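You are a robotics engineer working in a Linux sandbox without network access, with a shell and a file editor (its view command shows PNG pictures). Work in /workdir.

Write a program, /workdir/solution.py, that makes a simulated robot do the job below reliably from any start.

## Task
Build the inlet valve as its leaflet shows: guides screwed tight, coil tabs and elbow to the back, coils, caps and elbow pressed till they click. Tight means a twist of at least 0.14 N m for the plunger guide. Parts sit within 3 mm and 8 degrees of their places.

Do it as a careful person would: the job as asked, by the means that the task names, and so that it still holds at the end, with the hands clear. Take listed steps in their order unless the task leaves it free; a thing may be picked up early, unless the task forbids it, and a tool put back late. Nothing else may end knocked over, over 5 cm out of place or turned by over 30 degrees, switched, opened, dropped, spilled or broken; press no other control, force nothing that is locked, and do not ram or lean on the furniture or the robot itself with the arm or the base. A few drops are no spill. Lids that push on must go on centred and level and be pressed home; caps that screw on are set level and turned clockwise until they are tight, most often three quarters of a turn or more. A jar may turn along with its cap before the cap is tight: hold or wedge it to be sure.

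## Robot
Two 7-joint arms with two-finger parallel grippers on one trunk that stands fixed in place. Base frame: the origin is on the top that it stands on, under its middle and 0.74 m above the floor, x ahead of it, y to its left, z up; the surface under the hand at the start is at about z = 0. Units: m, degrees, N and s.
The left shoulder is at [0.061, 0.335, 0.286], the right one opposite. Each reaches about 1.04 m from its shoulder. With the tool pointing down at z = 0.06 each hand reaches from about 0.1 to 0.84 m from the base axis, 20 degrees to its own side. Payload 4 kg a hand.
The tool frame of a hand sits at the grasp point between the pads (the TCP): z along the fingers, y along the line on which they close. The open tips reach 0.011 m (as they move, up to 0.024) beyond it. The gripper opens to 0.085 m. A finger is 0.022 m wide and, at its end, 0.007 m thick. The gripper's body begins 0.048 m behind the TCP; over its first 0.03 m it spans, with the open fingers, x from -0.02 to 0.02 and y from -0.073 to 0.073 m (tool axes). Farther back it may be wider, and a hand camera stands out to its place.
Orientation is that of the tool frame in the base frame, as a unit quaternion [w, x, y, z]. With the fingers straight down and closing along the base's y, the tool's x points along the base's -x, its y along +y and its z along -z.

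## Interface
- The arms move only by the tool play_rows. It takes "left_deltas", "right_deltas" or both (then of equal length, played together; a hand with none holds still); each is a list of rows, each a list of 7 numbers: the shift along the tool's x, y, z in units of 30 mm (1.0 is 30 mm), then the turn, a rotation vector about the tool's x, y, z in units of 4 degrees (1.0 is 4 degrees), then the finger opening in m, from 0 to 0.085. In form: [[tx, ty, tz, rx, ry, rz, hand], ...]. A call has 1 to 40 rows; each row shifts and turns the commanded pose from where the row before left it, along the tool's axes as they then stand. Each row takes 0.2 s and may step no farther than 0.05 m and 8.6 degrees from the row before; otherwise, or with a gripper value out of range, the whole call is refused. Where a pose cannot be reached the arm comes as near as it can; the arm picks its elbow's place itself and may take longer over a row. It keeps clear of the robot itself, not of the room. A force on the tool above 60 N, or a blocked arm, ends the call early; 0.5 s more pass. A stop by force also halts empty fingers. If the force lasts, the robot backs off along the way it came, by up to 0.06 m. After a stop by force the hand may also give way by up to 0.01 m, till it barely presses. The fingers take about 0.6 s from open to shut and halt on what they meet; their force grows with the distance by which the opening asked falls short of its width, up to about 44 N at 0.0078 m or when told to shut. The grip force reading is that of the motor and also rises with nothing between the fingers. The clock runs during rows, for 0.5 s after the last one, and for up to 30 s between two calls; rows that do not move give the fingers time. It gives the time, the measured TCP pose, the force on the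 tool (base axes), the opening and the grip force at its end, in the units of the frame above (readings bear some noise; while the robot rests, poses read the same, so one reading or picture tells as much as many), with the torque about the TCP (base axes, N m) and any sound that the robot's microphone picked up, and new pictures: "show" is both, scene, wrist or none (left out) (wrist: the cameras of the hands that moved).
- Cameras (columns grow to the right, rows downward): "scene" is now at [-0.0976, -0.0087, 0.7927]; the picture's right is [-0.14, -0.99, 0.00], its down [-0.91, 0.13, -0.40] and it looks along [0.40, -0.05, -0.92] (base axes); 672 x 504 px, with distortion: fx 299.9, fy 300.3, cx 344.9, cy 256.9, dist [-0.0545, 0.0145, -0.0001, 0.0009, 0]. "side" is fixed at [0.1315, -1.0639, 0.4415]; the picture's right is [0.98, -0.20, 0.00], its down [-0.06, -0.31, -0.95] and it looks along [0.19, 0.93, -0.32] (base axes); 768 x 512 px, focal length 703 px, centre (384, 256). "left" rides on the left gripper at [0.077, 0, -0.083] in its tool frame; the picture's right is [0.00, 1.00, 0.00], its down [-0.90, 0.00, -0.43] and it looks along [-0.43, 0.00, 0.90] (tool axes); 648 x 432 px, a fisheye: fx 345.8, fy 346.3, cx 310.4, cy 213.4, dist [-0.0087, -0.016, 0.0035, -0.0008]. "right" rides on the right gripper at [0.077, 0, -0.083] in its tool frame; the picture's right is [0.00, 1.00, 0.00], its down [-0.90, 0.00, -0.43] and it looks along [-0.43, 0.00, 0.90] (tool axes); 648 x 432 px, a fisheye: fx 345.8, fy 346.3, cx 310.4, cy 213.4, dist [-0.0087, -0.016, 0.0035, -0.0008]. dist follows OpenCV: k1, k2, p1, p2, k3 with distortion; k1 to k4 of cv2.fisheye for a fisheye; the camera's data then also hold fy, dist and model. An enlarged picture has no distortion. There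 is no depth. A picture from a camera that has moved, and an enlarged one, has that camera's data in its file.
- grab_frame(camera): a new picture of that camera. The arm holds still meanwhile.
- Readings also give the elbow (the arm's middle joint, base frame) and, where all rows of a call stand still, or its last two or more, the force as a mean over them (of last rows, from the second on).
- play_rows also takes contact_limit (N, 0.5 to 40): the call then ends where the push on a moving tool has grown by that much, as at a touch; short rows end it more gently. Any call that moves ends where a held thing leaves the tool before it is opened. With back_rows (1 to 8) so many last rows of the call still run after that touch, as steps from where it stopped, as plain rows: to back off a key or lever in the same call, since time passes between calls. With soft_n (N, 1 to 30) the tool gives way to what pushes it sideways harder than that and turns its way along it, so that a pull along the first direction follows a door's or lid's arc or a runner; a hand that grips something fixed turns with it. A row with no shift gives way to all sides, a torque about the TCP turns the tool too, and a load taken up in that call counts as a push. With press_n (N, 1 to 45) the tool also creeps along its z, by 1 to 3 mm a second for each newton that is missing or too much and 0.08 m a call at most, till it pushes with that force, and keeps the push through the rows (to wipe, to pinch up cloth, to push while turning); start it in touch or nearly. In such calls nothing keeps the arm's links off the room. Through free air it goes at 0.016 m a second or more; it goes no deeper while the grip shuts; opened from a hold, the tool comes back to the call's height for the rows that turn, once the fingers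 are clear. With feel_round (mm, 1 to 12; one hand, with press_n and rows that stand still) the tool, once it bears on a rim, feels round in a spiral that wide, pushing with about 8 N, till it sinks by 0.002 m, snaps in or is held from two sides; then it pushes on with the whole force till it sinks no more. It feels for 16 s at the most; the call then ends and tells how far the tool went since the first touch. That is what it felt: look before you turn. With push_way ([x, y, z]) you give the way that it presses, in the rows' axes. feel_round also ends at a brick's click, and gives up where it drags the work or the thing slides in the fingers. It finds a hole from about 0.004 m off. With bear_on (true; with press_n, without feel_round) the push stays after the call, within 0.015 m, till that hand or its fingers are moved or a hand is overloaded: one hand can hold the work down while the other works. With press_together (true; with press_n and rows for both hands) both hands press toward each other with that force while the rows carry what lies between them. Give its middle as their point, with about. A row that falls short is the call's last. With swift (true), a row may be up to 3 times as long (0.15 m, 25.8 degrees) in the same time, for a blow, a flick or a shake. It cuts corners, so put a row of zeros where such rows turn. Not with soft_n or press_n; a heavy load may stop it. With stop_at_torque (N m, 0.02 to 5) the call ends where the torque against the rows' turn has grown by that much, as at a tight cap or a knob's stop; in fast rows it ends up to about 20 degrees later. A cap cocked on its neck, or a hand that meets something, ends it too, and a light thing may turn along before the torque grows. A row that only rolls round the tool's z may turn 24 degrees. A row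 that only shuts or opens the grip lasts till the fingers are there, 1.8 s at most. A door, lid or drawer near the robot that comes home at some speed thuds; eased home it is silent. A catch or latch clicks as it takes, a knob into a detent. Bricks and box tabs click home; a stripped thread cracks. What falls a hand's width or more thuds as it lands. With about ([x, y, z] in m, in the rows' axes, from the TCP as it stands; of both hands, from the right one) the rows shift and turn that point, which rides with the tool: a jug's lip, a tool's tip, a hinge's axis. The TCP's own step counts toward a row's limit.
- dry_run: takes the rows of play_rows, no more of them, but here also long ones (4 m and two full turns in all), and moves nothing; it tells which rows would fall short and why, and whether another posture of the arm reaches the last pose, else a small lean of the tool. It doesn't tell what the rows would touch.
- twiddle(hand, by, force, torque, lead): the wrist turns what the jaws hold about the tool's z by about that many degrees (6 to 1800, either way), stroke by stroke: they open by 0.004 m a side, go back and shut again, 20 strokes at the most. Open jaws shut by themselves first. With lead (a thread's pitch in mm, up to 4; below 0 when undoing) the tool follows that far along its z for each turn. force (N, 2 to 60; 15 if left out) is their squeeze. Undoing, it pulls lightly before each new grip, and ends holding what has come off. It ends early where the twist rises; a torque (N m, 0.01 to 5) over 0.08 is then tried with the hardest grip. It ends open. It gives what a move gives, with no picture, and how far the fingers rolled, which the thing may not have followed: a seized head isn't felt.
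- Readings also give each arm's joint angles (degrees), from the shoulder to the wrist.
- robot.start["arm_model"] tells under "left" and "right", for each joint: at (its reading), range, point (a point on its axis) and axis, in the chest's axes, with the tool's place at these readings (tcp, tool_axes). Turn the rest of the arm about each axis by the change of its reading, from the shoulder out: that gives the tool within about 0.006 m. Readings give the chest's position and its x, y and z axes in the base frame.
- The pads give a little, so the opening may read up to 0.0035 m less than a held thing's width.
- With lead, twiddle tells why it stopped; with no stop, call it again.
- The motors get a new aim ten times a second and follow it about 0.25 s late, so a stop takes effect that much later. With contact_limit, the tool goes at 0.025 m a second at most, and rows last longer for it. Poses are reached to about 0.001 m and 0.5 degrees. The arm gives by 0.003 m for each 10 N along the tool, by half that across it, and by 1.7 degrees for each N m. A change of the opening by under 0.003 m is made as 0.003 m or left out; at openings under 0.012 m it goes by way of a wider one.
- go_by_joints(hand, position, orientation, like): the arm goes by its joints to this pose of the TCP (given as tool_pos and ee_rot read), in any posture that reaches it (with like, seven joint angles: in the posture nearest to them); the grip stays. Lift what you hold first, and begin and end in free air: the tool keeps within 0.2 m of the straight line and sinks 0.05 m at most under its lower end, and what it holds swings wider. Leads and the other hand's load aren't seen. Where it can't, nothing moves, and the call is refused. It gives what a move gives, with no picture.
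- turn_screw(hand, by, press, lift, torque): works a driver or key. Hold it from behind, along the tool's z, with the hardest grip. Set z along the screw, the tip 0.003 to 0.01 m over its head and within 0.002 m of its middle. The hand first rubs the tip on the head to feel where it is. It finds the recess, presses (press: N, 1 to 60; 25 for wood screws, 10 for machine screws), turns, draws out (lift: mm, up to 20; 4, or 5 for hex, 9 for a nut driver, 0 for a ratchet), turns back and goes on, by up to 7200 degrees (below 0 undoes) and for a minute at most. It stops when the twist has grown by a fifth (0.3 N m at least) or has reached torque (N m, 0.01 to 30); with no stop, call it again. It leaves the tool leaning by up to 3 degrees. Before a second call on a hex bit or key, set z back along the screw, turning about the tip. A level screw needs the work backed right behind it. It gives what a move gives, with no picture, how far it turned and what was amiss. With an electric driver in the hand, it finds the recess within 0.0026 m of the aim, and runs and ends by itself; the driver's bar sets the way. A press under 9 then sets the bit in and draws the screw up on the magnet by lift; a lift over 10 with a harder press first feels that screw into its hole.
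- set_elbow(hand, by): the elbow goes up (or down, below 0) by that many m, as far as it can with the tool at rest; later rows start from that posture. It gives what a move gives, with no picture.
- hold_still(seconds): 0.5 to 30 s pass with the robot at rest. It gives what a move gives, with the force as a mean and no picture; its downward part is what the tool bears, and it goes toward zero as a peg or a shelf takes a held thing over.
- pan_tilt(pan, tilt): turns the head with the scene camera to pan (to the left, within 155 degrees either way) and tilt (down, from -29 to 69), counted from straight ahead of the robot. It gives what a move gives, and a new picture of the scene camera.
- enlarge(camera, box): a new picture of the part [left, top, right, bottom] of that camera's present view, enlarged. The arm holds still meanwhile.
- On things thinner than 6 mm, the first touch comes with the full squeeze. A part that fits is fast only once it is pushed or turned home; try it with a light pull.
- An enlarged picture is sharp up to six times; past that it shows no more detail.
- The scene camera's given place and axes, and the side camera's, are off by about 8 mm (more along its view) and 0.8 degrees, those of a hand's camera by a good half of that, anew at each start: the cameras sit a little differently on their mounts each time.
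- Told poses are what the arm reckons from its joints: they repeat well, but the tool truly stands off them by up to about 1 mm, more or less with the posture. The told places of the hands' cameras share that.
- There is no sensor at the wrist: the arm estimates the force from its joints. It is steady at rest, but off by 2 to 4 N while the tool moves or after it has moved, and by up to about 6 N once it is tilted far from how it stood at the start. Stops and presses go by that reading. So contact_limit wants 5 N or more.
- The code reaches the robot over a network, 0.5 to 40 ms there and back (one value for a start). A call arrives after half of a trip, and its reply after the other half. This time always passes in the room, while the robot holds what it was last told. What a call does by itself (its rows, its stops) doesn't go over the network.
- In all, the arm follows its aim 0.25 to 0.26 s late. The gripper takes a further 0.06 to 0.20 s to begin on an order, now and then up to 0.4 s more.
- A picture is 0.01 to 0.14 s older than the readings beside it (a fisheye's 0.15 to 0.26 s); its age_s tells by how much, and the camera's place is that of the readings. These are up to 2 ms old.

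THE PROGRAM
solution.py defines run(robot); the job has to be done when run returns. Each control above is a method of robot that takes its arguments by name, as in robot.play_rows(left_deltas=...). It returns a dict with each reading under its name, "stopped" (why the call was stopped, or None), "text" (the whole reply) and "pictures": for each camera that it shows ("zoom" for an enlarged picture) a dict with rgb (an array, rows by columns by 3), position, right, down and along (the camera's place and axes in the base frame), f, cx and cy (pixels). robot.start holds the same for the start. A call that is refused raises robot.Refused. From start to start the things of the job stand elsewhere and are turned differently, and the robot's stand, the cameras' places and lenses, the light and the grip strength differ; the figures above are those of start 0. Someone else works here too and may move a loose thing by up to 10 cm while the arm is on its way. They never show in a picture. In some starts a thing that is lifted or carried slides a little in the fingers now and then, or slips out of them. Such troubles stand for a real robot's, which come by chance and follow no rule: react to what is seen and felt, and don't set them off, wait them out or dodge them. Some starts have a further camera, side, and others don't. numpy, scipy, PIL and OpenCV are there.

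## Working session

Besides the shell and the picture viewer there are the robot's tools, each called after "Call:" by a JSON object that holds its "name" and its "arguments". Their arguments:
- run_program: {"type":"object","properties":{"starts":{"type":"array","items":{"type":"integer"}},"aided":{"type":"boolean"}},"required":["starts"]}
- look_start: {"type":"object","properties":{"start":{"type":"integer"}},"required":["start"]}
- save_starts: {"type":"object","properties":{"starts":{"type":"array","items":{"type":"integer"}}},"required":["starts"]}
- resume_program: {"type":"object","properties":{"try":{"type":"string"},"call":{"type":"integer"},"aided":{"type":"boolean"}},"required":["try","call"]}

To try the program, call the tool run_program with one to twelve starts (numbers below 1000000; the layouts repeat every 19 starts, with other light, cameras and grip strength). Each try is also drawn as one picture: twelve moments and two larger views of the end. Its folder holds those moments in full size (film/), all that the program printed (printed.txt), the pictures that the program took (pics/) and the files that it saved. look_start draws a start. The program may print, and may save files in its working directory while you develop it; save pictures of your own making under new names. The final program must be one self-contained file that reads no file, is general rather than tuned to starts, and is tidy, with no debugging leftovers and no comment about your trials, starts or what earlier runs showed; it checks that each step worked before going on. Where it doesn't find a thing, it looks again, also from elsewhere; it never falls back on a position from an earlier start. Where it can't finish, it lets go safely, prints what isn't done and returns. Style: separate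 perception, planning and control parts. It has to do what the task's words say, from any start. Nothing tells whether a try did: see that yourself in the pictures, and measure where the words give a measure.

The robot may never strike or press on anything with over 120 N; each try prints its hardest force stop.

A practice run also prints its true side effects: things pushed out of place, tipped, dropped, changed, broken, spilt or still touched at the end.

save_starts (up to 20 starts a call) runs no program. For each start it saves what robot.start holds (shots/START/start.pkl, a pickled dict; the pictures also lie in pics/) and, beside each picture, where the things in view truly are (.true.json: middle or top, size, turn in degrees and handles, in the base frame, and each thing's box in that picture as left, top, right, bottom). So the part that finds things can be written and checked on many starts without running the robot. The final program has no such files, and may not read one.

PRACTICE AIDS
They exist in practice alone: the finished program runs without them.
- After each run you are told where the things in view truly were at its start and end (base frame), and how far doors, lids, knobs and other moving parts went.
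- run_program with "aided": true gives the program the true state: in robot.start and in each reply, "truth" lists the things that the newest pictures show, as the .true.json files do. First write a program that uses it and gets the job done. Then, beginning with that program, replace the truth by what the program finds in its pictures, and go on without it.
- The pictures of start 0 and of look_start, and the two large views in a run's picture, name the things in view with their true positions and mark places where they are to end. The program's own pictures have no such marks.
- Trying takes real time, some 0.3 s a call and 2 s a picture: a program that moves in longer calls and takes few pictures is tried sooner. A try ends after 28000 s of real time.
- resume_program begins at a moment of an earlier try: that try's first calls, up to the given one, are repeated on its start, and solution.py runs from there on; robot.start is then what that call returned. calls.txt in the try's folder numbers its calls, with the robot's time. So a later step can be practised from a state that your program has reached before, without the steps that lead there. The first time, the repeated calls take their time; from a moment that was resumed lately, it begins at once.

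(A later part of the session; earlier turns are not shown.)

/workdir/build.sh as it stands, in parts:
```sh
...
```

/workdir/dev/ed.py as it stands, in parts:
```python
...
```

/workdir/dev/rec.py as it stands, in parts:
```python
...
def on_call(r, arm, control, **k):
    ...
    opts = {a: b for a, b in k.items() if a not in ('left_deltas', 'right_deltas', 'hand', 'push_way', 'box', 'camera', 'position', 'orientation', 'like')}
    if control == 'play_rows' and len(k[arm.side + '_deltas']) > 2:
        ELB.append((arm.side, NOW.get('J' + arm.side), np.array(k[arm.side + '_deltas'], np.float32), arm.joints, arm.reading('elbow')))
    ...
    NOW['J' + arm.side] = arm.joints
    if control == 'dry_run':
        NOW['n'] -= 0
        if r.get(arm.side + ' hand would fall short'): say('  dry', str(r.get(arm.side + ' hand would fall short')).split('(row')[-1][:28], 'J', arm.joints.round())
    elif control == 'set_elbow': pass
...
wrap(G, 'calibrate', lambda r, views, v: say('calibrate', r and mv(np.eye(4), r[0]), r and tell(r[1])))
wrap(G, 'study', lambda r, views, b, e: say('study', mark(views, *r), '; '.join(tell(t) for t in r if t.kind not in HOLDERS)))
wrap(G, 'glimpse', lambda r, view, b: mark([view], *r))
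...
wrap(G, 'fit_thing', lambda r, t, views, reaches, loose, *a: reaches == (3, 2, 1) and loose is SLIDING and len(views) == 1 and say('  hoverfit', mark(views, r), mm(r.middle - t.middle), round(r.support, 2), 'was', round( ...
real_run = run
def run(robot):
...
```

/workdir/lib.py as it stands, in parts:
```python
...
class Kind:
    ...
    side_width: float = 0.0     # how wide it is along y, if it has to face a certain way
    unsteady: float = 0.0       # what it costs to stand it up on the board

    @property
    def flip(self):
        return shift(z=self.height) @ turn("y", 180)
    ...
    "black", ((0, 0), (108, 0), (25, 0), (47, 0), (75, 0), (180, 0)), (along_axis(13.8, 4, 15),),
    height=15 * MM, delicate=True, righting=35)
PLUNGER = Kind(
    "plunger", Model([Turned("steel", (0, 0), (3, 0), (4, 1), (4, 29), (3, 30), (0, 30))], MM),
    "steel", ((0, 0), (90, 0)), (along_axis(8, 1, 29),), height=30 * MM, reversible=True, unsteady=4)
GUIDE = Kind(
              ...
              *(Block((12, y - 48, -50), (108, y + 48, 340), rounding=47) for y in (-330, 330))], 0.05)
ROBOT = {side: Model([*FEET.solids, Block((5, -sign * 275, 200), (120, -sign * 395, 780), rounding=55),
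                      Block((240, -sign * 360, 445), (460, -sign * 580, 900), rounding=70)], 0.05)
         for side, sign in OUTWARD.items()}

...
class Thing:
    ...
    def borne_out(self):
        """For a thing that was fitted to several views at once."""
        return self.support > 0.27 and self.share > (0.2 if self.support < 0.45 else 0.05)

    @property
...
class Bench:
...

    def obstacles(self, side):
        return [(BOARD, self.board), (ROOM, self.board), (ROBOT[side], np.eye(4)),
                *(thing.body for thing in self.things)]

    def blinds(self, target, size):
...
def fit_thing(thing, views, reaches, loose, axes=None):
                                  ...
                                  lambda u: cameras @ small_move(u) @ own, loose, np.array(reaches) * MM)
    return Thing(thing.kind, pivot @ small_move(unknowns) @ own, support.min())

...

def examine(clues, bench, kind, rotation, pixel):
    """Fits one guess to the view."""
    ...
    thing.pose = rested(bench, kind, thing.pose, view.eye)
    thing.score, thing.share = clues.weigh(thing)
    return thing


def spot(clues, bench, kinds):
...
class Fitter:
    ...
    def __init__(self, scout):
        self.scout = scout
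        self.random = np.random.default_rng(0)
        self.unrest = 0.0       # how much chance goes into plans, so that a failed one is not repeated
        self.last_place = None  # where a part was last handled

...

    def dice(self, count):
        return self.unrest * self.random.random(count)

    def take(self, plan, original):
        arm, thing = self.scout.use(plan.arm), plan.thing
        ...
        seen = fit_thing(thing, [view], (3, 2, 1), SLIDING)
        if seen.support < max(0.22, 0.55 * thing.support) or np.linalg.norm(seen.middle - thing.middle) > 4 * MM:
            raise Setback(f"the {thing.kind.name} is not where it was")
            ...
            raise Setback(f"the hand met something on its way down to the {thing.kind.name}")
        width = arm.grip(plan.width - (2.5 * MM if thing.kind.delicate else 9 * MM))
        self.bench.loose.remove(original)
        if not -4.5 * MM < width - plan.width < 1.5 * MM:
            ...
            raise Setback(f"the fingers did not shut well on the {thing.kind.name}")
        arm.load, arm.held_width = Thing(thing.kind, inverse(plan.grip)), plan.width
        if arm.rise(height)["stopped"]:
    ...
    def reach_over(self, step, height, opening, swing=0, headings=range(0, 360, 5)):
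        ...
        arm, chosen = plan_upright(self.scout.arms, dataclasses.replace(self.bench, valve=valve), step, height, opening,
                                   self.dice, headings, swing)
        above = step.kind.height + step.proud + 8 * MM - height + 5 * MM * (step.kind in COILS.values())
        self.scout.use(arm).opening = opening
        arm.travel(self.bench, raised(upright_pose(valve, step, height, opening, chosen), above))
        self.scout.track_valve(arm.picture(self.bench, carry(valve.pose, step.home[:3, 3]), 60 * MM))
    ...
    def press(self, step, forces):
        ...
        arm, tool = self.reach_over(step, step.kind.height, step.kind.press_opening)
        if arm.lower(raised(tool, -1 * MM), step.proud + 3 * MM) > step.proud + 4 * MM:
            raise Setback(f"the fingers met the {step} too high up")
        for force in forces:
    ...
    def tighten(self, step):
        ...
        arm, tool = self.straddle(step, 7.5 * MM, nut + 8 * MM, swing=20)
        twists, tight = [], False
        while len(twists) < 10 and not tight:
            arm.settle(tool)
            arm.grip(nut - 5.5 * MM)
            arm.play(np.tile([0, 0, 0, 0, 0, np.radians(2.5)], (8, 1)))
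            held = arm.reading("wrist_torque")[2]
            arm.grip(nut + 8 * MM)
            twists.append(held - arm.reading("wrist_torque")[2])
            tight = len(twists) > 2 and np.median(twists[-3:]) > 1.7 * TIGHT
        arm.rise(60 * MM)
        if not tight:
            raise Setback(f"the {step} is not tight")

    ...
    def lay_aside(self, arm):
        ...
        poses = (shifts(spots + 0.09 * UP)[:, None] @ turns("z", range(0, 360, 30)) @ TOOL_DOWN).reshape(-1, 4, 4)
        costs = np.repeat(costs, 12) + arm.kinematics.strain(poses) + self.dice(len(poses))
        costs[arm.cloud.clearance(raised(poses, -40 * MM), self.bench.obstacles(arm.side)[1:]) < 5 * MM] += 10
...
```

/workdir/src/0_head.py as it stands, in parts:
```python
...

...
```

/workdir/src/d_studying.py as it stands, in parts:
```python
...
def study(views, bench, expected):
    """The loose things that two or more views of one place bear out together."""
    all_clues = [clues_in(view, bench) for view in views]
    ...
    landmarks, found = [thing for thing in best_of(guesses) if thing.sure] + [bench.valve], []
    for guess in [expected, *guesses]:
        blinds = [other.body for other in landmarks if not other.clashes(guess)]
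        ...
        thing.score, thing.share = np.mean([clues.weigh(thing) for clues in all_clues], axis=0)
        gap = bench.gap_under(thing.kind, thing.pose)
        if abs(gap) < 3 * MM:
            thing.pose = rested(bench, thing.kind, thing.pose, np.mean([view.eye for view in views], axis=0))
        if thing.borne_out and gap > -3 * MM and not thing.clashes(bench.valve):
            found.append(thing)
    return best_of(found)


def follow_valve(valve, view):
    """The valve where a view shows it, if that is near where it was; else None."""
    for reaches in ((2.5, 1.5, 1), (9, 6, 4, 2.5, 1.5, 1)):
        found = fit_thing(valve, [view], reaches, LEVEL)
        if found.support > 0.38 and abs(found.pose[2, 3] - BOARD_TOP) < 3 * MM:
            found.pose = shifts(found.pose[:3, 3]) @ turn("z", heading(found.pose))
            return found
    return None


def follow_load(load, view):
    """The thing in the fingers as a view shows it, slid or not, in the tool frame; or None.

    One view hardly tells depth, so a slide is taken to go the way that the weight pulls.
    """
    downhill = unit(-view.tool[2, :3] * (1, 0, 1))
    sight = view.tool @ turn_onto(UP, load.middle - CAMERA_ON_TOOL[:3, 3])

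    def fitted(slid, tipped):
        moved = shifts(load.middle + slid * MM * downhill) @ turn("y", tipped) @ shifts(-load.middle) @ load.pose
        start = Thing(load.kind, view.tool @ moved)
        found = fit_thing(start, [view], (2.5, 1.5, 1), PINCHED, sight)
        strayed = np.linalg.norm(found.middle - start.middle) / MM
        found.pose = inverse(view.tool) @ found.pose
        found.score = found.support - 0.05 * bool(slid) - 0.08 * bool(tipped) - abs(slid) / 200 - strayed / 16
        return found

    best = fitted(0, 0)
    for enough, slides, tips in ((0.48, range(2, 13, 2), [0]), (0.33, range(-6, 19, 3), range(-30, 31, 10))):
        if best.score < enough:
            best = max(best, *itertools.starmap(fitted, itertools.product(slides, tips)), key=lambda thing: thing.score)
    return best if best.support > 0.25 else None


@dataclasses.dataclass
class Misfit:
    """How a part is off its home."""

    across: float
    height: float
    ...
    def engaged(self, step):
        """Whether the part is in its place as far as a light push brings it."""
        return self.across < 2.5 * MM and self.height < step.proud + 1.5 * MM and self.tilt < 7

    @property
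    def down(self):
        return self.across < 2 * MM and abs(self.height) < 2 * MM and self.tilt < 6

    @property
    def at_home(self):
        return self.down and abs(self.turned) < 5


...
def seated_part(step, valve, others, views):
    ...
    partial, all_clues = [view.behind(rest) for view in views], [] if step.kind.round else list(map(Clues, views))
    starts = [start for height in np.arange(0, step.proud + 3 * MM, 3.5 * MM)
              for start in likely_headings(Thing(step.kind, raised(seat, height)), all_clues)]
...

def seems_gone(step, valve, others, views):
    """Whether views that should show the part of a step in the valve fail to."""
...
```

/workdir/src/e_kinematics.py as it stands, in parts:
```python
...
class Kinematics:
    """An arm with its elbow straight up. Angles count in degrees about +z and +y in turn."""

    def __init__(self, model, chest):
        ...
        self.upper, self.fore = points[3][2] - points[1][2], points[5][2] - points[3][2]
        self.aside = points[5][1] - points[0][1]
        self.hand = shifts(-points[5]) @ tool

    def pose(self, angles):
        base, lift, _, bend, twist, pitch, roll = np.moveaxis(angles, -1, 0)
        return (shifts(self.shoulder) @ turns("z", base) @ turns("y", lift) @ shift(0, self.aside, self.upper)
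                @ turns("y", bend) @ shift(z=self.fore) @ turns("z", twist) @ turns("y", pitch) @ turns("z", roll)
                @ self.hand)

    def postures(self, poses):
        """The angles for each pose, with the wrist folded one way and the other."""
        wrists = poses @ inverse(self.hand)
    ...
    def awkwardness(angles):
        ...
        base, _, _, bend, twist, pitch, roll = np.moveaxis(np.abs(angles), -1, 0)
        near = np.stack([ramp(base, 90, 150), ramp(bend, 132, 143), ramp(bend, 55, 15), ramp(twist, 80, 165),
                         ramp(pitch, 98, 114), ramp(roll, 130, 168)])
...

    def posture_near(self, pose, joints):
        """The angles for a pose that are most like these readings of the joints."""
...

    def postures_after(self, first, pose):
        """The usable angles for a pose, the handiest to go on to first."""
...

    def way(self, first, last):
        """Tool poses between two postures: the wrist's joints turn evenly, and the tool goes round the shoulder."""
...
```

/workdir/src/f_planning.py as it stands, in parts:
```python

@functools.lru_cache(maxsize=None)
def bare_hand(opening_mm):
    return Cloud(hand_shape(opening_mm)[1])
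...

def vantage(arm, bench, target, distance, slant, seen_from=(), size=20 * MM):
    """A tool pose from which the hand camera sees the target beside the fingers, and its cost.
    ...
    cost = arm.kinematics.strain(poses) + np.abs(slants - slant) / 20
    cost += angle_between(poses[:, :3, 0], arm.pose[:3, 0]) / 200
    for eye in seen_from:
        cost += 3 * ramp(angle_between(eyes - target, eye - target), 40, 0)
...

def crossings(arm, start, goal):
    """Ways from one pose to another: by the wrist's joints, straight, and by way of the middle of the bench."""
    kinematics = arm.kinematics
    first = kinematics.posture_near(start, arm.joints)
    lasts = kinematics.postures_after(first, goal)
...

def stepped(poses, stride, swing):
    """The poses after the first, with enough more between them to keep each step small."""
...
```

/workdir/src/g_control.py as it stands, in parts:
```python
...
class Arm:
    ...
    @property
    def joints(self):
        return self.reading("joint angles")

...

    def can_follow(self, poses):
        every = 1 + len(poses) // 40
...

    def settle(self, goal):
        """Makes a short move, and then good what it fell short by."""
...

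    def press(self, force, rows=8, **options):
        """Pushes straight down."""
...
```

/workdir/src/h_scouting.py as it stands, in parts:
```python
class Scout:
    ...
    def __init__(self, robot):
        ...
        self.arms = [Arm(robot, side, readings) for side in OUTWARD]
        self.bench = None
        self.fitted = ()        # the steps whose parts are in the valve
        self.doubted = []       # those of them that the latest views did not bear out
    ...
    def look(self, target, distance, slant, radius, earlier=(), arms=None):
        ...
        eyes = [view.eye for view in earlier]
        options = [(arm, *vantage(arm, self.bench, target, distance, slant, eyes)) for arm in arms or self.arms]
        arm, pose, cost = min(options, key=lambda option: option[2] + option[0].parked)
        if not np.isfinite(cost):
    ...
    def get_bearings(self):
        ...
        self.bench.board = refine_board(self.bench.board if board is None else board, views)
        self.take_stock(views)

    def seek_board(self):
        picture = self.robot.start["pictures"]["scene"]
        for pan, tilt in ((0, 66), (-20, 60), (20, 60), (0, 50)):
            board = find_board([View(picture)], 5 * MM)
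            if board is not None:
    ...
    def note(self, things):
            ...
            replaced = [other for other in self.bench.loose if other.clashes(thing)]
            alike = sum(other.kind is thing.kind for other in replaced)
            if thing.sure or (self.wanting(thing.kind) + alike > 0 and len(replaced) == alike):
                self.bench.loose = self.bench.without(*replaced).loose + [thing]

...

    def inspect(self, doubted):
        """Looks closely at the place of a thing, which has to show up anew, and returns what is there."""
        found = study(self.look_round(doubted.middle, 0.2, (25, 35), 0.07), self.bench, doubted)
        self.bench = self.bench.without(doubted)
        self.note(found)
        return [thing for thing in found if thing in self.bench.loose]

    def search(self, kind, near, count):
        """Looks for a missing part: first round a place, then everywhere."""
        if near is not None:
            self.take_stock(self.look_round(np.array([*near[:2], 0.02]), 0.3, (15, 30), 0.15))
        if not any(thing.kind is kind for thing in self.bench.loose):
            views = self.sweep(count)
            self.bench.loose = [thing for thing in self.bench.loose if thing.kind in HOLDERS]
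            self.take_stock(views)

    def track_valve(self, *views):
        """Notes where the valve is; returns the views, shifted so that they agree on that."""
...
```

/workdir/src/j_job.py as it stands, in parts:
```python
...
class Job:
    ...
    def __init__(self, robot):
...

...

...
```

```bash
cd /workdir && cp -r src src_024 && python3 - <<'E'
import sys,re; sys.path.insert(0,'dev')
from ed import sub
# ---- kinematics
sub('e_', '''    """An arm with its elbow straight up. Angles count in degrees about +z and +y in turn."""''',
 '''    """An arm's joints and its tool's pose. Angles count in degrees about +z and +y in turn."""''')
sub('e_', '''        self.aside = points[5][1] - points[0][1]
''', '''        self.aside, self.crank = points[5][1] - points[0][1], points[2][1] - points[0][1]
''')
sub('e_', '''        base, lift, _, bend, twist, pitch, roll = np.moveaxis(angles, -1, 0)
        return (shifts(self.shoulder) @ turns("z", base) @ turns("y", lift) @ shift(0, self.aside, self.upper)
                @ turns("y", bend) @ shift(z=self.fore) @ turns("z", twist) @ turns("y", pitch) @ turns("z", roll)
                @ self.hand)

    def postures(self, poses):
        """The angles for each pose, with the wrist folded one way and the other."""''',
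'''        base, lift, swivel, bend, twist, pitch, roll = np.moveaxis(angles, -1, 0)
        return (shifts(self.shoulder) @ turns("z", base) @ turns("y", lift) @ shift(y=self.crank)
                @ turns("z", swivel) @ shift(0, self.aside - self.crank, self.upper) @ turns("y", bend)
                @ shift(z=self.fore) @ turns("z", twist) @ turns("y", pitch) @ turns("z", roll) @ self.hand)

    def postures(self, poses):
        """The angles for each pose with the elbow straight up, and the wrist folded one way and the other."""''')
s=open('src/e_kinematics.py').read()
i=s.index('    def posture_near'); j=s.index('    def postures_after'); s=s[:i]+s[j:]
i=s.index('    def way(')
s=s[:i]+'''    def way(self, first, last, cleared):
        """Postures that lead from one to another in short hops, the last among them.

        The wrist's joints turn evenly, and the tool goes round the shoulder; cleared(poses) lifts it where needed.
        """
        shares = np.linspace(0, 1, 2 + int(np.abs(last - first).max() / 40))[1:-1, None]
        ends = self.pose(np.array([first, last]))[:, :3, 3] - self.shoulder
        polar = np.stack([np.hypot(ends[:, 0], ends[:, 1]), np.arctan2(ends[:, 1], ends[:, 0]), ends[:, 2]], 1)
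        out, around, up = (polar[0] + shares * (polar[1] - polar[0])).T
        angles = first + shares * (last - first)
        for _ in range(10):
            poses = self.pose(angles)
            poses[:, :3, 3] = self.shoulder + np.stack([out * np.cos(around), out * np.sin(around), up], 1)
            angles[:, :4] += 0.5 * (self.postures(cleared(poses))[:, 0, :4] - angles[:, :4])
        return [*angles, last]
'''
s=s.replace('ramp(base, 90, 150)','ramp(base, 70, 120)')
open('src/e_kinematics.py','w').write(s)
s=open('src/f_planning.py').read()
i=s.index('def crossings'); j=s.index('def stepped')
s=s[:i]+'''def is_free(arm, bench, poses, room):
    """Whether the hand keeps this far off everything, or as far as it does at the ends of these poses."""
    obstacles, cloud = bench.obstacles(arm.side), arm.cloud
    for obstacle, least in zip(obstacles, [0.0] * 3 + [room] * len(bench.things)):
        gaps = cloud.clearance(poses, [obstacle])
        if gaps.min() < max(min(12 * MM, gaps[0] - 2 * MM, gaps[-1] - 2 * MM), least):
            return False
    return True


def routes(arm, bench, goal, floor):
    """Free ways, as lists of postures, to a pose over the goal at which the hand is clear of a floor."""
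    kinematics, cloud, first = arm.kinematics, arm.cloud, arm.angles

    def cleared(poses):
        return shifts(np.maximum(floor - cloud.lowest(poses), 0)[..., None] * UP) @ poses

    for middle, last in itertools.product((None, (0.32, 0.05), (0.3, -0.1), (0.38, 0.2)),
                                          kinematics.postures_after(first, cleared(goal))):
        way = [first]
        if middle:
            via = kinematics.postures(cleared(shift(middle[0], middle[1] * OUTWARD[arm.side]) @ TOOL_DOWN))[0]
            way += kinematics.way(first, np.array([*via[:6], (first[6] + last[6]) / 2]), cleared)
        way += kinematics.way(way[-1], last, cleared)
        angles = np.vstack([np.linspace(a, b, 2 + int(np.abs(b - a).max() / 2)) for a, b in zip(way, way[1:])])
        if angles[:, 3].max() < max(140, first[3], last[3]) + 1 and is_free(arm, bench, kinematics.pose(angles), 12 * MM):
            yield way[1:]


'''+s[j:]
open('src/f_planning.py','w').write(s)
s=open('src/g_control.py').read()
i=s.index('    def can_follow'); j=s.index('    def settle')
s=s[:i]+'''    def travel(self, bench, goal):
        """Goes to a pose in free air: straight if that is near, else up, across and down."""
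        self.parked = False
        if not (self.is_at(goal, 30 * MM, 20)
                and is_free(self, bench, np.array([self.pose, *stepped([self.pose, goal], 5 * MM, 3)]), 0.0)):
            self.cross(bench, goal)
        stopped = not self.is_at(goal) and self.follow([goal])["stopped"]
        if stopped or not self.is_at(goal, 5 * MM, 3):
            raise Setback(f"the {self.side} arm does not reach its goal")

    def cross(self, bench, goal):
        """Goes by the joints to a pose over the goal, no higher than it has to."""
        refusals = 0
        for floor in (0.075, 0.1, 0.135, 0.18, 0.22):
            self.rise_over(floor)
            route = next(itertools.islice(routes(self, bench, goal, floor), refusals, None), None)
            if route and all(map(self.hop, route)):
                return
            refusals += route is not None
        raise Setback(f"the {self.side} arm finds no way to its goal")

    def hop(self, angles):
        """Goes to a posture by the joints, unless the robot refuses to."""
        pose = self.kinematics.pose(angles)
        try:
            reply = self.call("go_by_joints", hand=self.side, position=pose[:3, 3].tolist(),
                              orientation=np.roll(Rotation.from_matrix(pose[:3, :3]).as_quat(), 1).tolist(),
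                              like=(angles * self.kinematics.signs).tolist())
        except Setback:
            return False
        if reply["stopped"]:
            raise Setback(f"the {self.side} arm was stopped on its way: {reply['stopped']}")
        return True

    def resting_angles(self):
        return np.array([25 * OUTWARD[self.side], 0, 0, 75, 0, 100, np.clip(self.angles[6], -100, 100)])

    def park(self, bench):
        if not self.parked:
            self.travel(bench, self.kinematics.pose(self.resting_angles()))
            self.parked = True

'''+s[j:]
s=s.replace('''    def joints(self):
        return self.reading("joint angles")''','''    def angles(self):
        return self.reading("joint angles") * self.kinematics.signs''')
s=s.replace('''    def press(self, force''','''    def rise_over(self, floor):
        """Lifts the hand until all of it, and its load, is over a height."""
        height = floor - self.cloud.lowest(self.pose)
        if height > 3 * MM:
            self.follow([raised(self.pose, height)], 30 * MM)

    def press(self, force''')
open('src/g_control.py','w').write(s)
E
grep -n "unwind\|\.joints\|arm.opening =\|\.opening = \|travel(" src/*.py
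```

```text
src/g_control.py:16:        self.opening = FULL_OPENING
src/g_control.py:78:    def travel(self, bench, goal):
src/g_control.py:117:            self.travel(bench, self.kinematics.pose(self.resting_angles()))
src/g_control.py:151:        self.opening = float(np.clip(opening, 0, FULL_OPENING))
src/h_scouting.py:28:        self.use(arm).travel(self.bench, pose)
src/h_scouting.py:40:            arm.unwind()
src/i_handling.py:25:        arm.opening = plan.opening
src/i_handling.py:26:        arm.travel(self.bench, raised(tool, height), tool)
src/i_handling.py:59:            arm.travel(self.bench, raised(tool, height), tool)
src/i_handling.py:120:        self.scout.use(arm).opening = opening
src/i_handling.py:121:        arm.travel(self.bench, raised(upright_pose(valve, step, height, opening, chosen), above))
src/i_handling.py:165:            arm.opening = float(arm.reading("width"))
src/i_handling.py:205:        arm.travel(self.bench, poses[costs.argmin()])
```

```bash
cd /workdir && python3 - <<'E'
import sys,re; sys.path.insert(0,'dev')
from ed import sub
s=open('src/f_planning.py').read()
i=s.index('def is_free'); j=s.index('def routes')
s=s[:i]+'''def keeps_clear(cloud, poses, obstacles):
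    """Whether the hand stays well off each obstacle, or about as far as at the ends of these poses."""
    return all(gaps.min() >= min(12 * MM, gaps[0] - 1.5 * MM, gaps[-1] - 1.5 * MM)
               for gaps in (cloud.clearance(poses, [obstacle]) for obstacle in obstacles))


'''+s[j:]
s=s.replace('''        if angles[:, 3].max() < max(140, first[3], last[3]) + 1 and is_free(arm, bench, kinematics.pose(angles), 12 * MM):
            yield way[1:]
''','''        poses = kinematics.pose(angles)
        if (angles[:, 3].max() < max(140, first[3], last[3]) + 1
                and cloud.clearance(poses, [thing.body for thing in bench.things]).min() > 12 * MM
                and keeps_clear(cloud, poses, bench.fixtures(arm.side))):
            yield way[1:]
''')
s=s.replace('def vantage(arm, bench, target, distance, slant, seen_from=(), size=20 * MM):','def vantage(arm, bench, target, distance, slant, seen_from, dice, size=20 * MM):')
s=s.replace('''    cost += angle_between(poses[:, :3, 0], arm.pose[:3, 0]) / 200
''','''    cost += angle_between(poses[:, :3, 0], arm.pose[:3, 0]) / 200 + dice(len(poses))
''')
s=s.replace('''@functools.lru_cache(maxsize=None)
def bare_hand''','''class Dice:
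    """Small random costs, so that a choice that has failed is not simply made again."""

    def __init__(self):
        self.random = np.random.default_rng(0)
        self.unrest = 0.0

    def __call__(self, count):
        return self.unrest * self.random.random(count)


@functools.lru_cache(maxsize=None)
def bare_hand''')
open('src/f_planning.py','w').write(s)
sub('g_','''        if not (self.is_at(goal, 30 * MM, 20)
                and is_free(self, bench, np.array([self.pose, *stepped([self.pose, goal], 5 * MM, 3)]), 0.0)):
''','''        straight = np.array([self.pose, *stepped([self.pose, goal], 5 * MM, 3)])
        if not (self.is_at(goal, 30 * MM, 20) and keeps_clear(self.cloud, straight, bench.obstacles(self.side))):
''')
# bench
sub('d_bench','''    def obstacles(self, side):
        return [(BOARD, self.board), (ROOM, self.board), (ROBOT[side], np.eye(4)),
                *(thing.body for thing in self.things)]
''','''    def fixtures(self, side):
        return [(BOARD, self.board), (ROOM, self.board), (ROBOT[side], np.eye(4))]

    def obstacles(self, side):
        return self.fixtures(side) + [thing.body for thing in self.things]
''')
sub('d_bench','''        return self.support > 0.27 and self.share > (0.2 if self.support < 0.45 else 0.05)
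''','''        return self.support > 0.35 and self.support + self.share > 0.58 and self.share > self.kind.least_share
''')
# catalogue
sub('b_','''    unsteady: float = 0.0       # what it costs to stand it up on the board
''','''    unsteady: float = 0.0       # what it costs to stand it up on the board
    least_share: float = 0.0    # how much of it has to show to tell it from a shadow
    smooth: bool = False        # whether its bare flank is needed to tell it from print
''')
sub('b_','height=15 * MM, delicate=True, righting=35)','height=15 * MM, delicate=True, righting=35, least_share=0.3)')
sub('b_','height=30 * MM, reversible=True, unsteady=4)','height=30 * MM, reversible=True, unsteady=4, smooth=True)')
sub('b_','''ROBOT = {side: Model([*FEET.solids, Block((5, -sign * 275, 200), (120, -sign * 395, 780), rounding=55),
                      Block((240, -sign * 360, 445), (460, -sign * 580, 900), rounding=70)], 0.05)
''','''ROBOT = {side: Model([*FEET.solids, Block((-60, -50, 0), (50, 50, 900), rounding=40),
                      Block((0, -sign * 270, -50), (120, -sign * 390, 360), rounding=59),
                      Block((-8, -sign * 262, 200), (133, -sign * 408, 780), rounding=68),
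                      Block((240, -sign * 360, 445), (460, -sign * 580, 900), rounding=70)], 0.05)
''')
# finding
sub('d_finding','@ small_move(unknowns) @ own, support.min())','@ small_move(unknowns) @ own, support.mean())')
sub('d_spotting','''def examine(clues''','''def mottle(thing, view):
    """How much a view shows edges across the flank of a smooth thing, where it has none."""
    if not thing.kind.smooth:
        return 0.0
    model, eye = thing.kind.model, carry(inverse(thing.pose), view.eye)
    points, normals, _ = model.skin(1.5 * MM)
    facing = (np.sum(unit(normals) * unit(eye - points), axis=1) > 0.4) & (np.abs(unit(normals)[:, 2]) < 0.3)
    points = carry(thing.pose, points[facing])
    pixels, edges = view.project(points), view.project(carry(thing.pose, model.lines(eye)[0]))
    room = np.linalg.norm(pixels[:, None] - edges, axis=-1).min(1) * np.linalg.norm(eye) / view.focal
    bare = (room > 1.3 * MM) & view.unblocked(points)
    if bare.sum() < 5:
        return 0.0
    along = unit(view.project(points + 1e-4 * thing.pose[:3, 2]) - pixels)
    return view.edges_across(pixels[bare], along[bare], 3)[1].max(1).mean()


def examine(clues''')
sub('d_spotting','''    thing.score, thing.share = clues.weigh(thing)
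    return thing
''','''    thing.score, thing.share = clues.weigh(thing)
    thing.support -= mottle(thing, view)
    return thing
''')
sub('d_studying','''    """The loose things that two or more views of one place bear out together."""''','''    """The loose things, expected or not, that two or more views of one place show together."""''')
sub('d_studying','for guess in [expected, *guesses]:','for guess in expected + guesses:')
sub('d_studying','''        gap = bench.gap_under(thing.kind, thing.pose)
        if abs''','''        thing.support -= np.mean([mottle(thing, view) for view in partial])
        gap = bench.gap_under(thing.kind, thing.pose)
        if abs''')
sub('d_studying','''        if thing.borne_out and gap > -3 * MM and not thing.clashes(bench.valve):
            found.append(thing)
    return best_of(found)
''','''        if thing.support > 0.25 and gap > -3 * MM and not thing.clashes(bench.valve):
            found.append(thing)
    return found
''')
s=open('src/d_studying.py').read()
i=s.index('def follow_valve'); j=s.index('@dataclasses.dataclass\nclass Misfit')
s=s[:i]+'''def follow_valve(valve, view):
    """The valve where a view shows it, if that is near where it was; else None.

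    A grazing view hardly tells depth, so a small move along its line of sight is not believed.
    """
    sight = unit(valve.middle - view.eye)
    for reaches, enough, doubt in (((2.5, 1.5, 1), 0.33, ramp(angle_between(sight, -UP), 50, 70)),
                                   ((9, 6, 4, 2.5, 1.5, 1), 0.42, 0.0)):
        found = fit_thing(valve, [view], reaches, LEVEL)
        if found.support > enough and abs(found.pose[2, 3] - BOARD_TOP) < 3 * MM:
            place = found.pose[:3, 3] - doubt * sight * (sight @ (found.middle - valve.middle))
            return dataclasses.replace(found, pose=shifts(place) @ turn("z", heading(found.pose)))
    return None


def follow_load(load, view):
    """The thing in the fingers as a view shows it, slid or not, in the tool frame; or None.

    One view hardly tells depth, so a slide is taken to go the way that the weight pulls.
    """
    downhill = unit(-view.tool[2, :3] * (1, 0, 1))
    sight = view.tool @ turn_onto(UP, load.middle - CAMERA_ON_TOOL[:3, 3])

    def fitted(slid):
        start = Thing(load.kind, view.tool @ shifts(slid * MM * downhill) @ load.pose)
        found = fit_thing(start, [view], (2.5, 1.5, 1), PINCHED, sight)
        strayed = np.linalg.norm(found.middle - start.middle) / MM
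        found.pose = inverse(view.tool) @ found.pose
        found.score = found.support - 0.05 * bool(slid) - abs(slid) / 200 - strayed / 16
        return found

    best = fitted(0)
    for enough, slides in ((0.48, range(2, 13, 2)), (0.33, (-6, -4, -2, 14, 16, 18))):
        if best.score < enough:
            best = max(best, *map(fitted, slides), key=lambda thing: thing.score)
    return best if best.support > 0.25 else None


'''+s[j:]
i=s.index('    starts = [start for height'); j=s.index('def seems_gone')
s=s[:i]+'''
    def best(starts):
        part = max((fit_thing(start, partial, (2.5, 1.5, 1), SEATED) for start in starts), key=lambda fit: fit.support)
        part.share = np.mean([presence(part, rest, view) for view in views])
        return part

    part = best(start for height in np.arange(0, step.proud + 3 * MM, 3.5 * MM)
                for start in likely_headings(Thing(step.kind, raised(seat, height)), all_clues))
    if part.share < 0.3 and not step.fastening:
        askew = best(Thing(step.kind, raised(seat, tilt / 6 * MM) @ turn("z", way) @ turn("y", tilt))
                     for way in range(0, 360, 45) for tilt in (12, 22))
        if askew.share > max(part.share + 0.1, 0.25):
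            return askew
    return part if part.share > 0.15 else None


'''+s[j:]
s=s.replace('return self.across < 2.5 * MM and self.height < step.proud + 1.5 * MM and self.tilt < 7','return self.across < 4 * MM and self.height < step.proud + 1.5 * MM and self.tilt < 7')
s=s.replace('''    @property
    def down(self):
        return self.across < 2 * MM and abs(self.height) < 2 * MM and self.tilt < 6

    @property
    def at_home(self):
        return self.down and abs(self.turned) < 5
''','''    @property
    def at_home(self):
        return self.across < 2 * MM and abs(self.height) < 2 * MM and self.tilt < 6 and abs(self.turned) < 5
''')
open('src/d_studying.py','w').write(s)
# scouting
sub('h_','''        self.bench = None
''','''        self.dice = Dice()
        self.bench = None
''')
sub('h_','''        options = [(arm, *vantage(arm, self.bench, target, distance, slant, eyes)) for arm in arms or self.arms]
''','''        options = [(arm, *vantage(arm, self.bench, target, distance, slant, eyes, self.dice))
                   for arm in arms or self.arms]
''')
sub('h_','''            arm.unwind()
            arm.parked = True
''','''            arm.parked = arm.hop(arm.resting_angles())
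''')
sub('h_','''        self.take_stock(views)

    def seek_board''','''        self.take_stock(views)
        for count in (1, 2):
            if any(self.wanting(kind) > 0 for kind in LOOSE_KINDS):
                self.take_stock(self.sweep(count))

    def seek_board''')
sub('h_','''            alike = sum(other.kind is thing.kind for other in replaced)
            if thing.sure or (self.wanting(thing.kind) + alike > 0 and len(replaced) == alike):
''','''            if thing.sure or all(other.kind is thing.kind or other.merit < thing.merit for other in replaced):
''')
s=open('src/h_scouting.py').read()
i=s.index('    def inspect('); j=s.index('    def track_valve')
s=s[:i]+'''    def inspect(self, doubted):
        """Looks closely at the place of a thing, which has to show up anew, and returns what is there."""
        views, bench = self.look_round(doubted.middle, 0.2, (25, 35), 0.07), self.bench.without(doubted)
        exposed = [thing for thing in bench.loose if all(
            share_shown(view.behind(*self.bench.blinds(thing.middle, thing.radius)), thing) > 0.9 for view in views)]
        found = study(views, bench, [doubted, *exposed])
        self.bench = bench.without(*(thing for thing in exposed if not any(map(thing.clashes, found))))
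        self.note(best_of(thing for thing in found if thing.borne_out))
        return [thing for thing in found if thing in self.bench.loose]

    def search(self, kind, near, count):
        """Looks for a missing part: first round a place, then everywhere."""
        if near is not None:
            self.take_stock(self.look_round(np.array([*near[:2], 0.02]), 0.3, (15, 30), 0.15))
        if not any(thing.kind is kind for thing in self.bench.loose):
            views = self.sweep(count)
            if count > 1:
                self.bench.loose = [thing for thing in self.bench.loose if thing.sure and thing.kind.colour != kind.colour]
            self.take_stock(views)

'''+s[j:]
open('src/h_scouting.py','w').write(s)
# handling
sub('i_','''        self.random = np.random.default_rng(0)
        self.unrest = 0.0       # how much chance goes into plans, so that a failed one is not repeated
''','')
sub('i_','''    def dice(self, count):
        return self.unrest * self.random.random(count)

''','')
sub('i_','''        arm.opening = plan.opening
        arm.travel(self.bench, raised(tool, height), tool)
''','''        arm.grip(plan.opening)
        arm.travel(self.bench, raised(tool, height))
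''')
sub('i_','max(0.22, 0.55 * thing.support)','max(0.22, 0.5 * thing.support)')
sub('i_','''        width = arm.grip(plan.width - (2.5 * MM if thing.kind.delicate else 9 * MM))
''','''        short = move_between(arm.pose, tool)[:3] * (1, 0, 1)
        width = arm.grip(plan.width - (5.5 * MM if thing.kind.delicate else 9 * MM))
''')
sub('i_','Thing(thing.kind, inverse(plan.grip)), plan.width','Thing(thing.kind, shifts(short) @ inverse(plan.grip)), plan.width')
sub('i_','arm.travel(self.bench, raised(tool, height), tool)','arm.travel(self.bench, raised(tool, height))')
sub('i_','''                                   self.dice, headings, swing)
        above = step.kind.height + step.proud + 8 * MM - height + 5 * MM * (step.kind in COILS.values())
        self.scout.use(arm).opening = opening
''','''                                   self.scout.dice, headings, swing)
        above = step.kind.height + step.proud + 13 * MM - height
        self.scout.use(arm).grip(opening)
''')
sub('i_','''        if arm.lower(raised(tool, -1 * MM), step.proud + 3 * MM) > step.proud + 4 * MM:
''','''        highest = step.proud + (4 * MM if step.fastening else 8 * MM)
        if arm.lower(raised(tool, -1 * MM), highest) > highest:
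''')
sub('i_','''        twists, tight = [], False
        while len(twists) < 10 and not tight:
            arm.settle(tool)
            arm.grip(nut - 5.5 * MM)
            arm.play(np.tile([0, 0, 0, 0, 0, np.radians(2.5)], (8, 1)))
            held = arm.reading("wrist_torque")[2]
            arm.grip(nut + 8 * MM)
            twists.append(held - arm.reading("wrist_torque")[2])
            tight = len(twists) > 2 and np.median(twists[-3:]) > 1.7 * TIGHT
        arm.rise(60 * MM)
        if not tight:
''','''        proofs = 0
        for start, stroke in ((0, 20), (4, 12), (10, 8), (2, 16), (7, 12), (12, 6)) * 2:
            arm.settle(tool @ turn("z", start))
            arm.grip(nut - 5.5 * MM)
            arm.play(np.tile([0, 0, 0, 0, 0, np.radians(2)], (stroke // 2, 1)))
            held = arm.reading("wrist_torque")[2]
            arm.grip(nut + 8 * MM)
            proofs += held - arm.reading("wrist_torque")[2] > 1.7 * TIGHT
            if proofs == 3:
                break
        arm.rise(60 * MM)
        if proofs < 3:
''')
sub('i_','self.dice(len(poses))','self.scout.dice(len(poses))')
s=open('src/j_job.py').read()
i=s.index('        self.done = set()'); j=s.index('        if not step.kind.round:')
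s=s[:i]+'''        self.begun, self.done = set(), set()

    def persist(self, action, *arguments):
        """Repeats an action after each setback, with the hands cleared in between."""
        for attempt in range(self.ATTEMPTS):
            self.scout.dice.unrest = min(0.6 * attempt, 2.0)
            try:
                if attempt and self.scout.bench:
                    self.fitter.clear_hands()
                return action(attempt, *arguments)
            except Setback as setback:
                print(f"Setback: {setback}.")
        raise Setback("too many setbacks")

    def run(self):
        self.persist(lambda attempt: self.scout.get_bearings())
        for step in LEAFLET + [step for step in LEAFLET if not covered(step, LEAFLET)]:
            self.persist(self.do, step)
            for doubted in self.scout.doubted:
                self.persist(self.do, doubted)

    def do(self, attempt, step):
        """Does what a step still needs."""
        scout, fitter = self.scout, self.fitter
        misfit = scout.review(step) if step in self.begun else None
        if step in self.done:
            if misfit and misfit.at_home:
                return
            if not attempt:
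                raise Setback(f"the {step} seems to have left its home")
            self.done.remove(step)
            scout.forget_sounds()
        if step not in scout.fitted:
            self.bring(step, attempt)
            scout.set_fitted([*scout.fitted, step])
        elif not step.fastening and not misfit.at_home:
            fitter.press(step, (8, 15))
'''+s[j:]
s=s.replace('fitter.dice','scout.dice')
s=s.replace('''            if plan.final:
                return''','''            if plan.final:
                self.begun.add(step)
                return''')
s=s.replace('''    def finish(self):
        with contextlib.suppress(Setback):
            if self.scout.bench:
                self.fitter.clear_hands()
                self.scout.use(None)
''','''    def withdraw(self, attempt):
        self.fitter.clear_hands()
        self.scout.use(None)

    def finish(self):
        with contextlib.suppress(Setback):
            if self.scout.bench:
                self.persist(self.withdraw)
''')
open('src/j_job.py','w').write(s)
# dev
s=open('dev/rec.py').read()
i=s.index("    if control == 'play_rows' and len("); j=s.index("    if control == 'dry_run'")
s=s[:i]+'''    if abs(arm.angles[2]) > 35 and abs(arm.angles[1]) > 15: say('  SWIVEL', arm.side, control, arm.angles.round(), mm(arm.reading('elbow')))
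    if control == 'go_by_joints' and not r.get('stopped') and not r.get('heard'):
        e = arm.joints - k['like']
        if np.abs(e).max() > 10: say('  HOPERR', arm.side, e.round(), np.round(k['like']))
        return
'''.replace('arm.joints','arm.reading("joint angles")')+s[j:]
s=s.replace("'J', arm.joints.round()","'J'")
s=s.replace("'; '.join(tell(t) for t in r if t.kind not in HOLDERS)","'; '.join(tell(t) for t in best_of(r) if t.kind not in HOLDERS)").replace("mark(views, *r), '; '","mark(views, *best_of(r)), '; '")
s=s.replace("real_run = run","wrap(Arm, 'lower', lambda r, arm, goal, *a: say('  lower', mv(goal, arm.pose)))\nreal_run = run")
open('dev/rec.py','w').write(s)
E
sh build.sh dev/rec.py; grep -n "\.down\b" src/*; cat > dev/t_route.py <<'E'
import sys; sys.path.insert(0,'dev')
from data import *
class R: pass
rb=R(); rb.start=pickle.load(open('shots/0/start.pkl','rb')); rd=dict(rb.start)
from collections import Counter
for side in OUTWARD:
  arm=Arm(rb,side,rd); K=arm.kinematics
  bench=Bench(shift(.341,0)); bench.valve=Thing(valve_with(tuple(LEAFLET[:7])),shift(.271,0,.011))
  rng=np.random.default_rng(0); P=[]
  while len(P)<300:
    p=shift(rng.uniform(.1,.47),rng.uniform(-.3,.4)*OUTWARD[side],rng.uniform(.06,.12))@turn('z',rng.uniform(0,360))@turn('y',rng.uniform(0,70))@turn('z',rng.choice([0,180]))@TOOL_DOWN
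    if K.strain(p)<1.5 and arm.cloud.clearance(p[None],bench.obstacles(side))[0]>.003: P.append(p)
  t=time.time(); fails=0; lens=[]; used=[]; big=[]
  for a,b in zip(P,P[1:]):
    for floor in (0.075, 0.1, 0.135, 0.18, 0.22):
        a=raised(a,max(0,floor-arm.cloud.lowest(a)))
        rd[side+'_tool_pos']=a[:3,3]; rd[side+'_ee_rot']=np.roll(Rotation.from_matrix(a[:3,:3]).as_quat(),1); q=K.postures(a); q=q[K.awkwardness(q).argmin()]; rd[side+'_joint angles']=q*K.signs
        w=next(routes(arm,bench,b,floor),None)
        if w: lens.append(len(w)); used.append(floor); big.append(np.abs(np.diff([q,*w],axis=0)).max()); 
        if w and not np.isfinite(K.awkwardness(np.array(w))).all(): print('awk',np.array(w).round()[~np.isfinite(K.awkwardness(np.array(w)))][0])
        if w: break
    else: fails+=1; print('fail',a[:3,3],b[:3,3],q.round(),K.postures(b).round())
  print(fails,np.percentile(lens,(50,90,100)),np.percentile(big,(50,90,100)),Counter(used).most_common(),(time.time()-t)/300)
E
python3 dev/t_route.py
```

```text
2508 solution.py
fail [0.2013 0.1919 0.235 ] [ 0.2143 -0.1111  0.1118] [ 10.  26.   0. 126. 149. -84. -16.] [[-63.  58.  -0.  60. -12.  96. -18.]
 [-63.  58.  -0.  60. 168. -96. 162.]]
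fail [ 0.1563 -0.1605  0.2333] [ 0.1546 -0.1034  0.1038] [-87.  29.  -0.  83.  15.  69. -97.] [[-106.   61.   -0.   79.   43.   91.   29.]
 [-106.   61.   -0.   79. -137.  -91. -151.]]
fail [ 0.1546 -0.1034  0.2705] [ 0.419  -0.1105  0.1004] [-106.   46.   -0.   76.   45.  104.   42.] [[ -73.   52.   -0.   83.   50.   64. -128.]
 [ -73.   52.   -0.   83. -130.  -64.   52.]]
fail [ 0.4115 -0.0074  0.2324] [ 0.2403 -0.1204  0.0784] [-39.  28.  -0.  84.  -9.  68.  96.] [[ -96.   59.   -0.   84.   49.   77. -147.]
 [ -96.   59.   -0.   84. -131.  -77.   33.]]
fail [ 0.2403 -0.1204  0.2353] [0.3186 0.1635 0.0873] [ -96.   44.   -0.   81.   47.   90. -133.] [[-16.  29.  -0. 122. -25.  44. -35.]
 [-16.  29.  -0. 122. 155. -44. 145.]]
fail [0.1227 0.1213 0.2351] [0.2434 0.2284 0.1013] [-21.  24.  -0. 125. 146. -83. -20.] [[ -75.   43.   -0.  127.   34.   62.    7.]
 [ -75.   43.   -0.  127. -146.  -62. -173.]]
fail [ 0.4639 -0.1302  0.2352] [ 0.1736 -0.1439  0.0863] [-60.  30.  -0.  90.  36.  42. -68.] [[-102.   58.   -0.   80.   43.   79.   36.]
 [-102.   58.   -0.   80. -137.  -79. -144.]]
fail [ 0.1736 -0.1439  0.2473] [0.448  0.3014 0.1124] [-102.   44.   -0.   75.   42.   94.   49.] [[  -5.   26.   -0.  114.    2.   39.  -70.]
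 [  -5.   26.   -0.  114. -178.  -39.  110.]]
fail [ 0.172  -0.1044  0.2351] [ 0.2085 -0.0194  0.0812] [ -92.   35.   -0.   80.   24.   85. -133.] [[ -79.   44.   -0.   95.   17.   67. -157.]
 [ -79.   44.   -0.   95. -163.  -67.   23.]]
9 [3. 6. 8.] [34.4865 39.0085 70.3695] [(0.075, 180), (0.135, 54), (0.1, 51), (0.18, 3), (0.22, 2)] 0.06784713427225748
fail [ 0.3754 -0.2963  0.2352] [ 0.2088 -0.2374  0.0942] [ -42.   23.   -0.  127. -128.  -74.   28.] [[ 32.  28.   0. 129.  -1.  50.  -1.]
 [ 32.  28.   0. 129. 179. -50. 179.]]
fail [0.24   0.2167 0.2347] [ 0.2316 -0.3406  0.1051] [ 80.  26.   0.  93. -23.  41.  50.] [[  64.   52.    0.  134.  -36.   61. -176.]
 [  64.   52.    0.  134.  144.  -61.    4.]]
fail [ 0.2485 -0.1916  0.235 ] [0.1652 0.0916 0.1199] [  -9.   33.   -0.  116. -148.  -90.   17.] [[  69.   28.    0.  110.   16.   39.   98.]
 [  69.   28.    0.  110. -164.  -39.  -82.]]
3 [4. 6. 9.] [34.4702 39.2875 63.9407] [(0.075, 193), (0.1, 49), (0.135, 48), (0.18, 4), (0.22, 2)] 0.05575559536616007
```

```bash
cd /workdir && timeout 570 python3 dev/t_plan.py
```

```text
017_start1 14.4 elbow(90) r65/25 c3.7 | plunge(87) l43/50 c8.4 | red co(0) stage l20/20 c2.7 -> l0/0 c0.5 | blue c(0) stage l30/30 c2.8 -> l0/0 c0.0
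018_start10 14.2 elbow(88) r28/60 c4.6 | diaphr(108) stage r17/17 c12.9 -> stage r13/60 c8.1 -> l0/0 c2.5 | plunge(0) l10/10 c1.2 | guide(106) stage l4/4 c6.5 -> stage r31/75 c5.3 -> l0/0 c0.1 | red ca(91) stage r19/20 c6.3 -> stage l50/40 c4.3 -> r0/0 c0.0
018_start15 14.3 elbow(90) stage l4/0 c5.7 -> l60/30 c3.2 | diaphr(0) r10/10 c4.0 | guide(106) stage r1/1 c6.3 -> stage r36/70 c5.0 -> r0/0 c0.1 | guide(90) stage r30/60 o6 c8.2 -> r0/0 c0.1 | red co(96) stage r35/32 c14.6 -> stage l34/70 c9.0 -> r0/0 c0.1
018_start6 9.8 elbow(92) r62/30 c3.6 | guide(106) stage r1/1 c7.3 -> stage r36/70 c5.3 -> l0/0 c0.1 | guide(90) stage l10/26 c7.1 -> stage r36/70 c5.3 -> l0/0 c0.1 | red co(0) stage r20/20 o6 c4.7 -> l0/0 c0.2
018_start9 12.2 elbow(89) r49/40 c4.3 | diaphr(109) stage r6/7 c11.9 -> stage r13/60 c8.1 -> l0/0 c2.5 | plunge(88) l42/50 c8.7 | guide(102) stage r63/40 c7.2 -> r0/0 c0.1 | guide(124) stage l1/19 o10 c8.2 -> stage l31/75 c5.4 -> l0/0 c0.1 | red ca(91) stage r26/65 c4.3 -> r0/0 c0.0
019_start19 10.5 elbow(89) stage l1/0 c5.5 -> l60/30 c3.2 | plunge(0) l10/10 c1.0 | plunge(0) r50/50 c3.4 | guide(106) stage r1/1 c6.3 -> stage r36/70 c5.3 -> l0/0 c0.1 | red co(0) stage r30/30 c2.8 -> l0/0 c0.4
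019_start23 8.0 elbow(93) l63/30 c3.8 | diaphr(47) r47/0 c4.1 | diaphr(0) l0/0 c3.5 | guide(107) stage r13/14 c7.3 -> stage r36/70 c5.1 -> l0/0 c0.1
019_start26 9.4 elbow(90) stage l2/0 c5.7 -> l55/35 c3.5 | guide(104) stage r1/1 c6.6 -> stage r36/70 c5.2 -> r0/0 c0.1 | red co(0) stage r50/50 o6 c8.3 -> l0/0 c0.2 | blue c(0) stage r20/20 c2.7 -> l0/0 c0.0
019_start30 10.4 elbow(89) r29/60 c4.2 | diaphr(0) r40/40 c4.1 | guide(105) stage r0/1 c6.3 -> stage r36/70 c5.0 -> l0/0 c0.1 | red ca(88) stage r22/20 c7.3 -> stage l50/40 c4.3 -> r0/0 c0.0
019_start32 10.3 elbow(90) stage r2/0 c5.6 -> l60/30 c3.2
019_start35 7.4 elbow(89) stage l2/0 c5.6 -> l60/30 c3.2
019_start36 9.1 elbow(90) r65/25 c3.7 | diaphr(0) r10/10 c4.0 | red co(43) stage l2/45 c2.8 -> l0/0 c0.4
```

```bash
cd /workdir && python3 - <<'E'
import sys,re; sys.path.insert(0,'dev')
from ed import sub
sub('f_planning','''def keeps_clear(cloud, poses, obstacles):
    """Whether the hand stays well off each obstacle, or about as far as at the ends of these poses."""
    return all(gaps.min() >= min(12 * MM, gaps[0] - 1.5 * MM, gaps[-1] - 1.5 * MM)
''','''def keeps_clear(cloud, poses, obstacles, room=12 * MM):
    """Whether the hand keeps this room to each obstacle, or about as much as it has at the ends of the poses."""
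    return all(gaps.min() >= min(room, gaps[0] - 1.5 * MM, gaps[-1] - 1.5 * MM)
''')
sub('f_planning','''                and keeps_clear(cloud, poses, bench.fixtures(arm.side))):
''','''                and keeps_clear(cloud, poses, bench.fixtures)
                and keeps_clear(cloud, poses, [(ROBOT[arm.side], np.eye(4))], -3 * MM)):
''')
sub('f_planning','(None, (0.32, 0.05), (0.3, -0.1), (0.38, 0.2)),','(None, (0.32, 0.05), (0.3, -0.1), (0.38, 0.2), (0.45, -0.05)),')
sub('d_bench','''    def fixtures(self, side):
        return [(BOARD, self.board), (ROOM, self.board), (ROBOT[side], np.eye(4))]

    def obstacles(self, side):
        return self.fixtures(side) + [thing.body for thing in self.things]
''','''    @property
    def fixtures(self):
        return [(BOARD, self.board), (ROOM, self.board)]

    def obstacles(self, side):
        return [*self.fixtures, (ROBOT[side], np.eye(4)), *(thing.body for thing in self.things)]
''')
E
sh build.sh dev/rec.py; python3 dev/t_route.py
```

```text
2510 solution.py
fail [0.2013 0.1919 0.235 ] [ 0.2143 -0.1111  0.1118] [ 10.  26.   0. 126. 149. -84. -16.] [[-63.  58.  -0.  60. -12.  96. -18.]
 [-63.  58.  -0.  60. 168. -96. 162.]]
fail [0.1227 0.1213 0.2351] [0.2434 0.2284 0.1013] [-21.  24.  -0. 125. 146. -83. -20.] [[ -75.   43.   -0.  127.   34.   62.    7.]
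 [ -75.   43.   -0.  127. -146.  -62. -173.]]
fail [ 0.4639 -0.1302  0.2352] [ 0.1736 -0.1439  0.0863] [-60.  30.  -0.  90.  36.  42. -68.] [[-102.   58.   -0.   80.   43.   79.   36.]
 [-102.   58.   -0.   80. -137.  -79. -144.]]
fail [ 0.1736 -0.1439  0.2473] [0.448  0.3014 0.1124] [-102.   44.   -0.   75.   42.   94.   49.] [[  -5.   26.   -0.  114.    2.   39.  -70.]
 [  -5.   26.   -0.  114. -178.  -39.  110.]]
4 [3. 6. 8.] [34.6969 39.1877 70.3695] [(0.075, 188), (0.135, 52), (0.1, 49), (0.18, 4), (0.22, 2)] 0.07507850011189779
fail [ 0.3754 -0.2963  0.2352] [ 0.2088 -0.2374  0.0942] [ -42.   23.   -0.  127. -128.  -74.   28.] [[ 32.  28.   0. 129.  -1.  50.  -1.]
 [ 32.  28.   0. 129. 179. -50. 179.]]
fail [0.24   0.2167 0.2347] [ 0.2316 -0.3406  0.1051] [ 80.  26.   0.  93. -23.  41.  50.] [[  64.   52.    0.  134.  -36.   61. -176.]
 [  64.   52.    0.  134.  144.  -61.    4.]]
fail [ 0.2485 -0.1916  0.235 ] [0.1652 0.0916 0.1199] [  -9.   33.   -0.  116. -148.  -90.   17.] [[  69.   28.    0.  110.   16.   39.   98.]
 [  69.   28.    0.  110. -164.  -39.  -82.]]
3 [4. 6. 9.] [34.4122 39.0791 63.9407] [(0.075, 195), (0.1, 51), (0.135, 44), (0.18, 4), (0.22, 2)] 0.06755605300267538
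```

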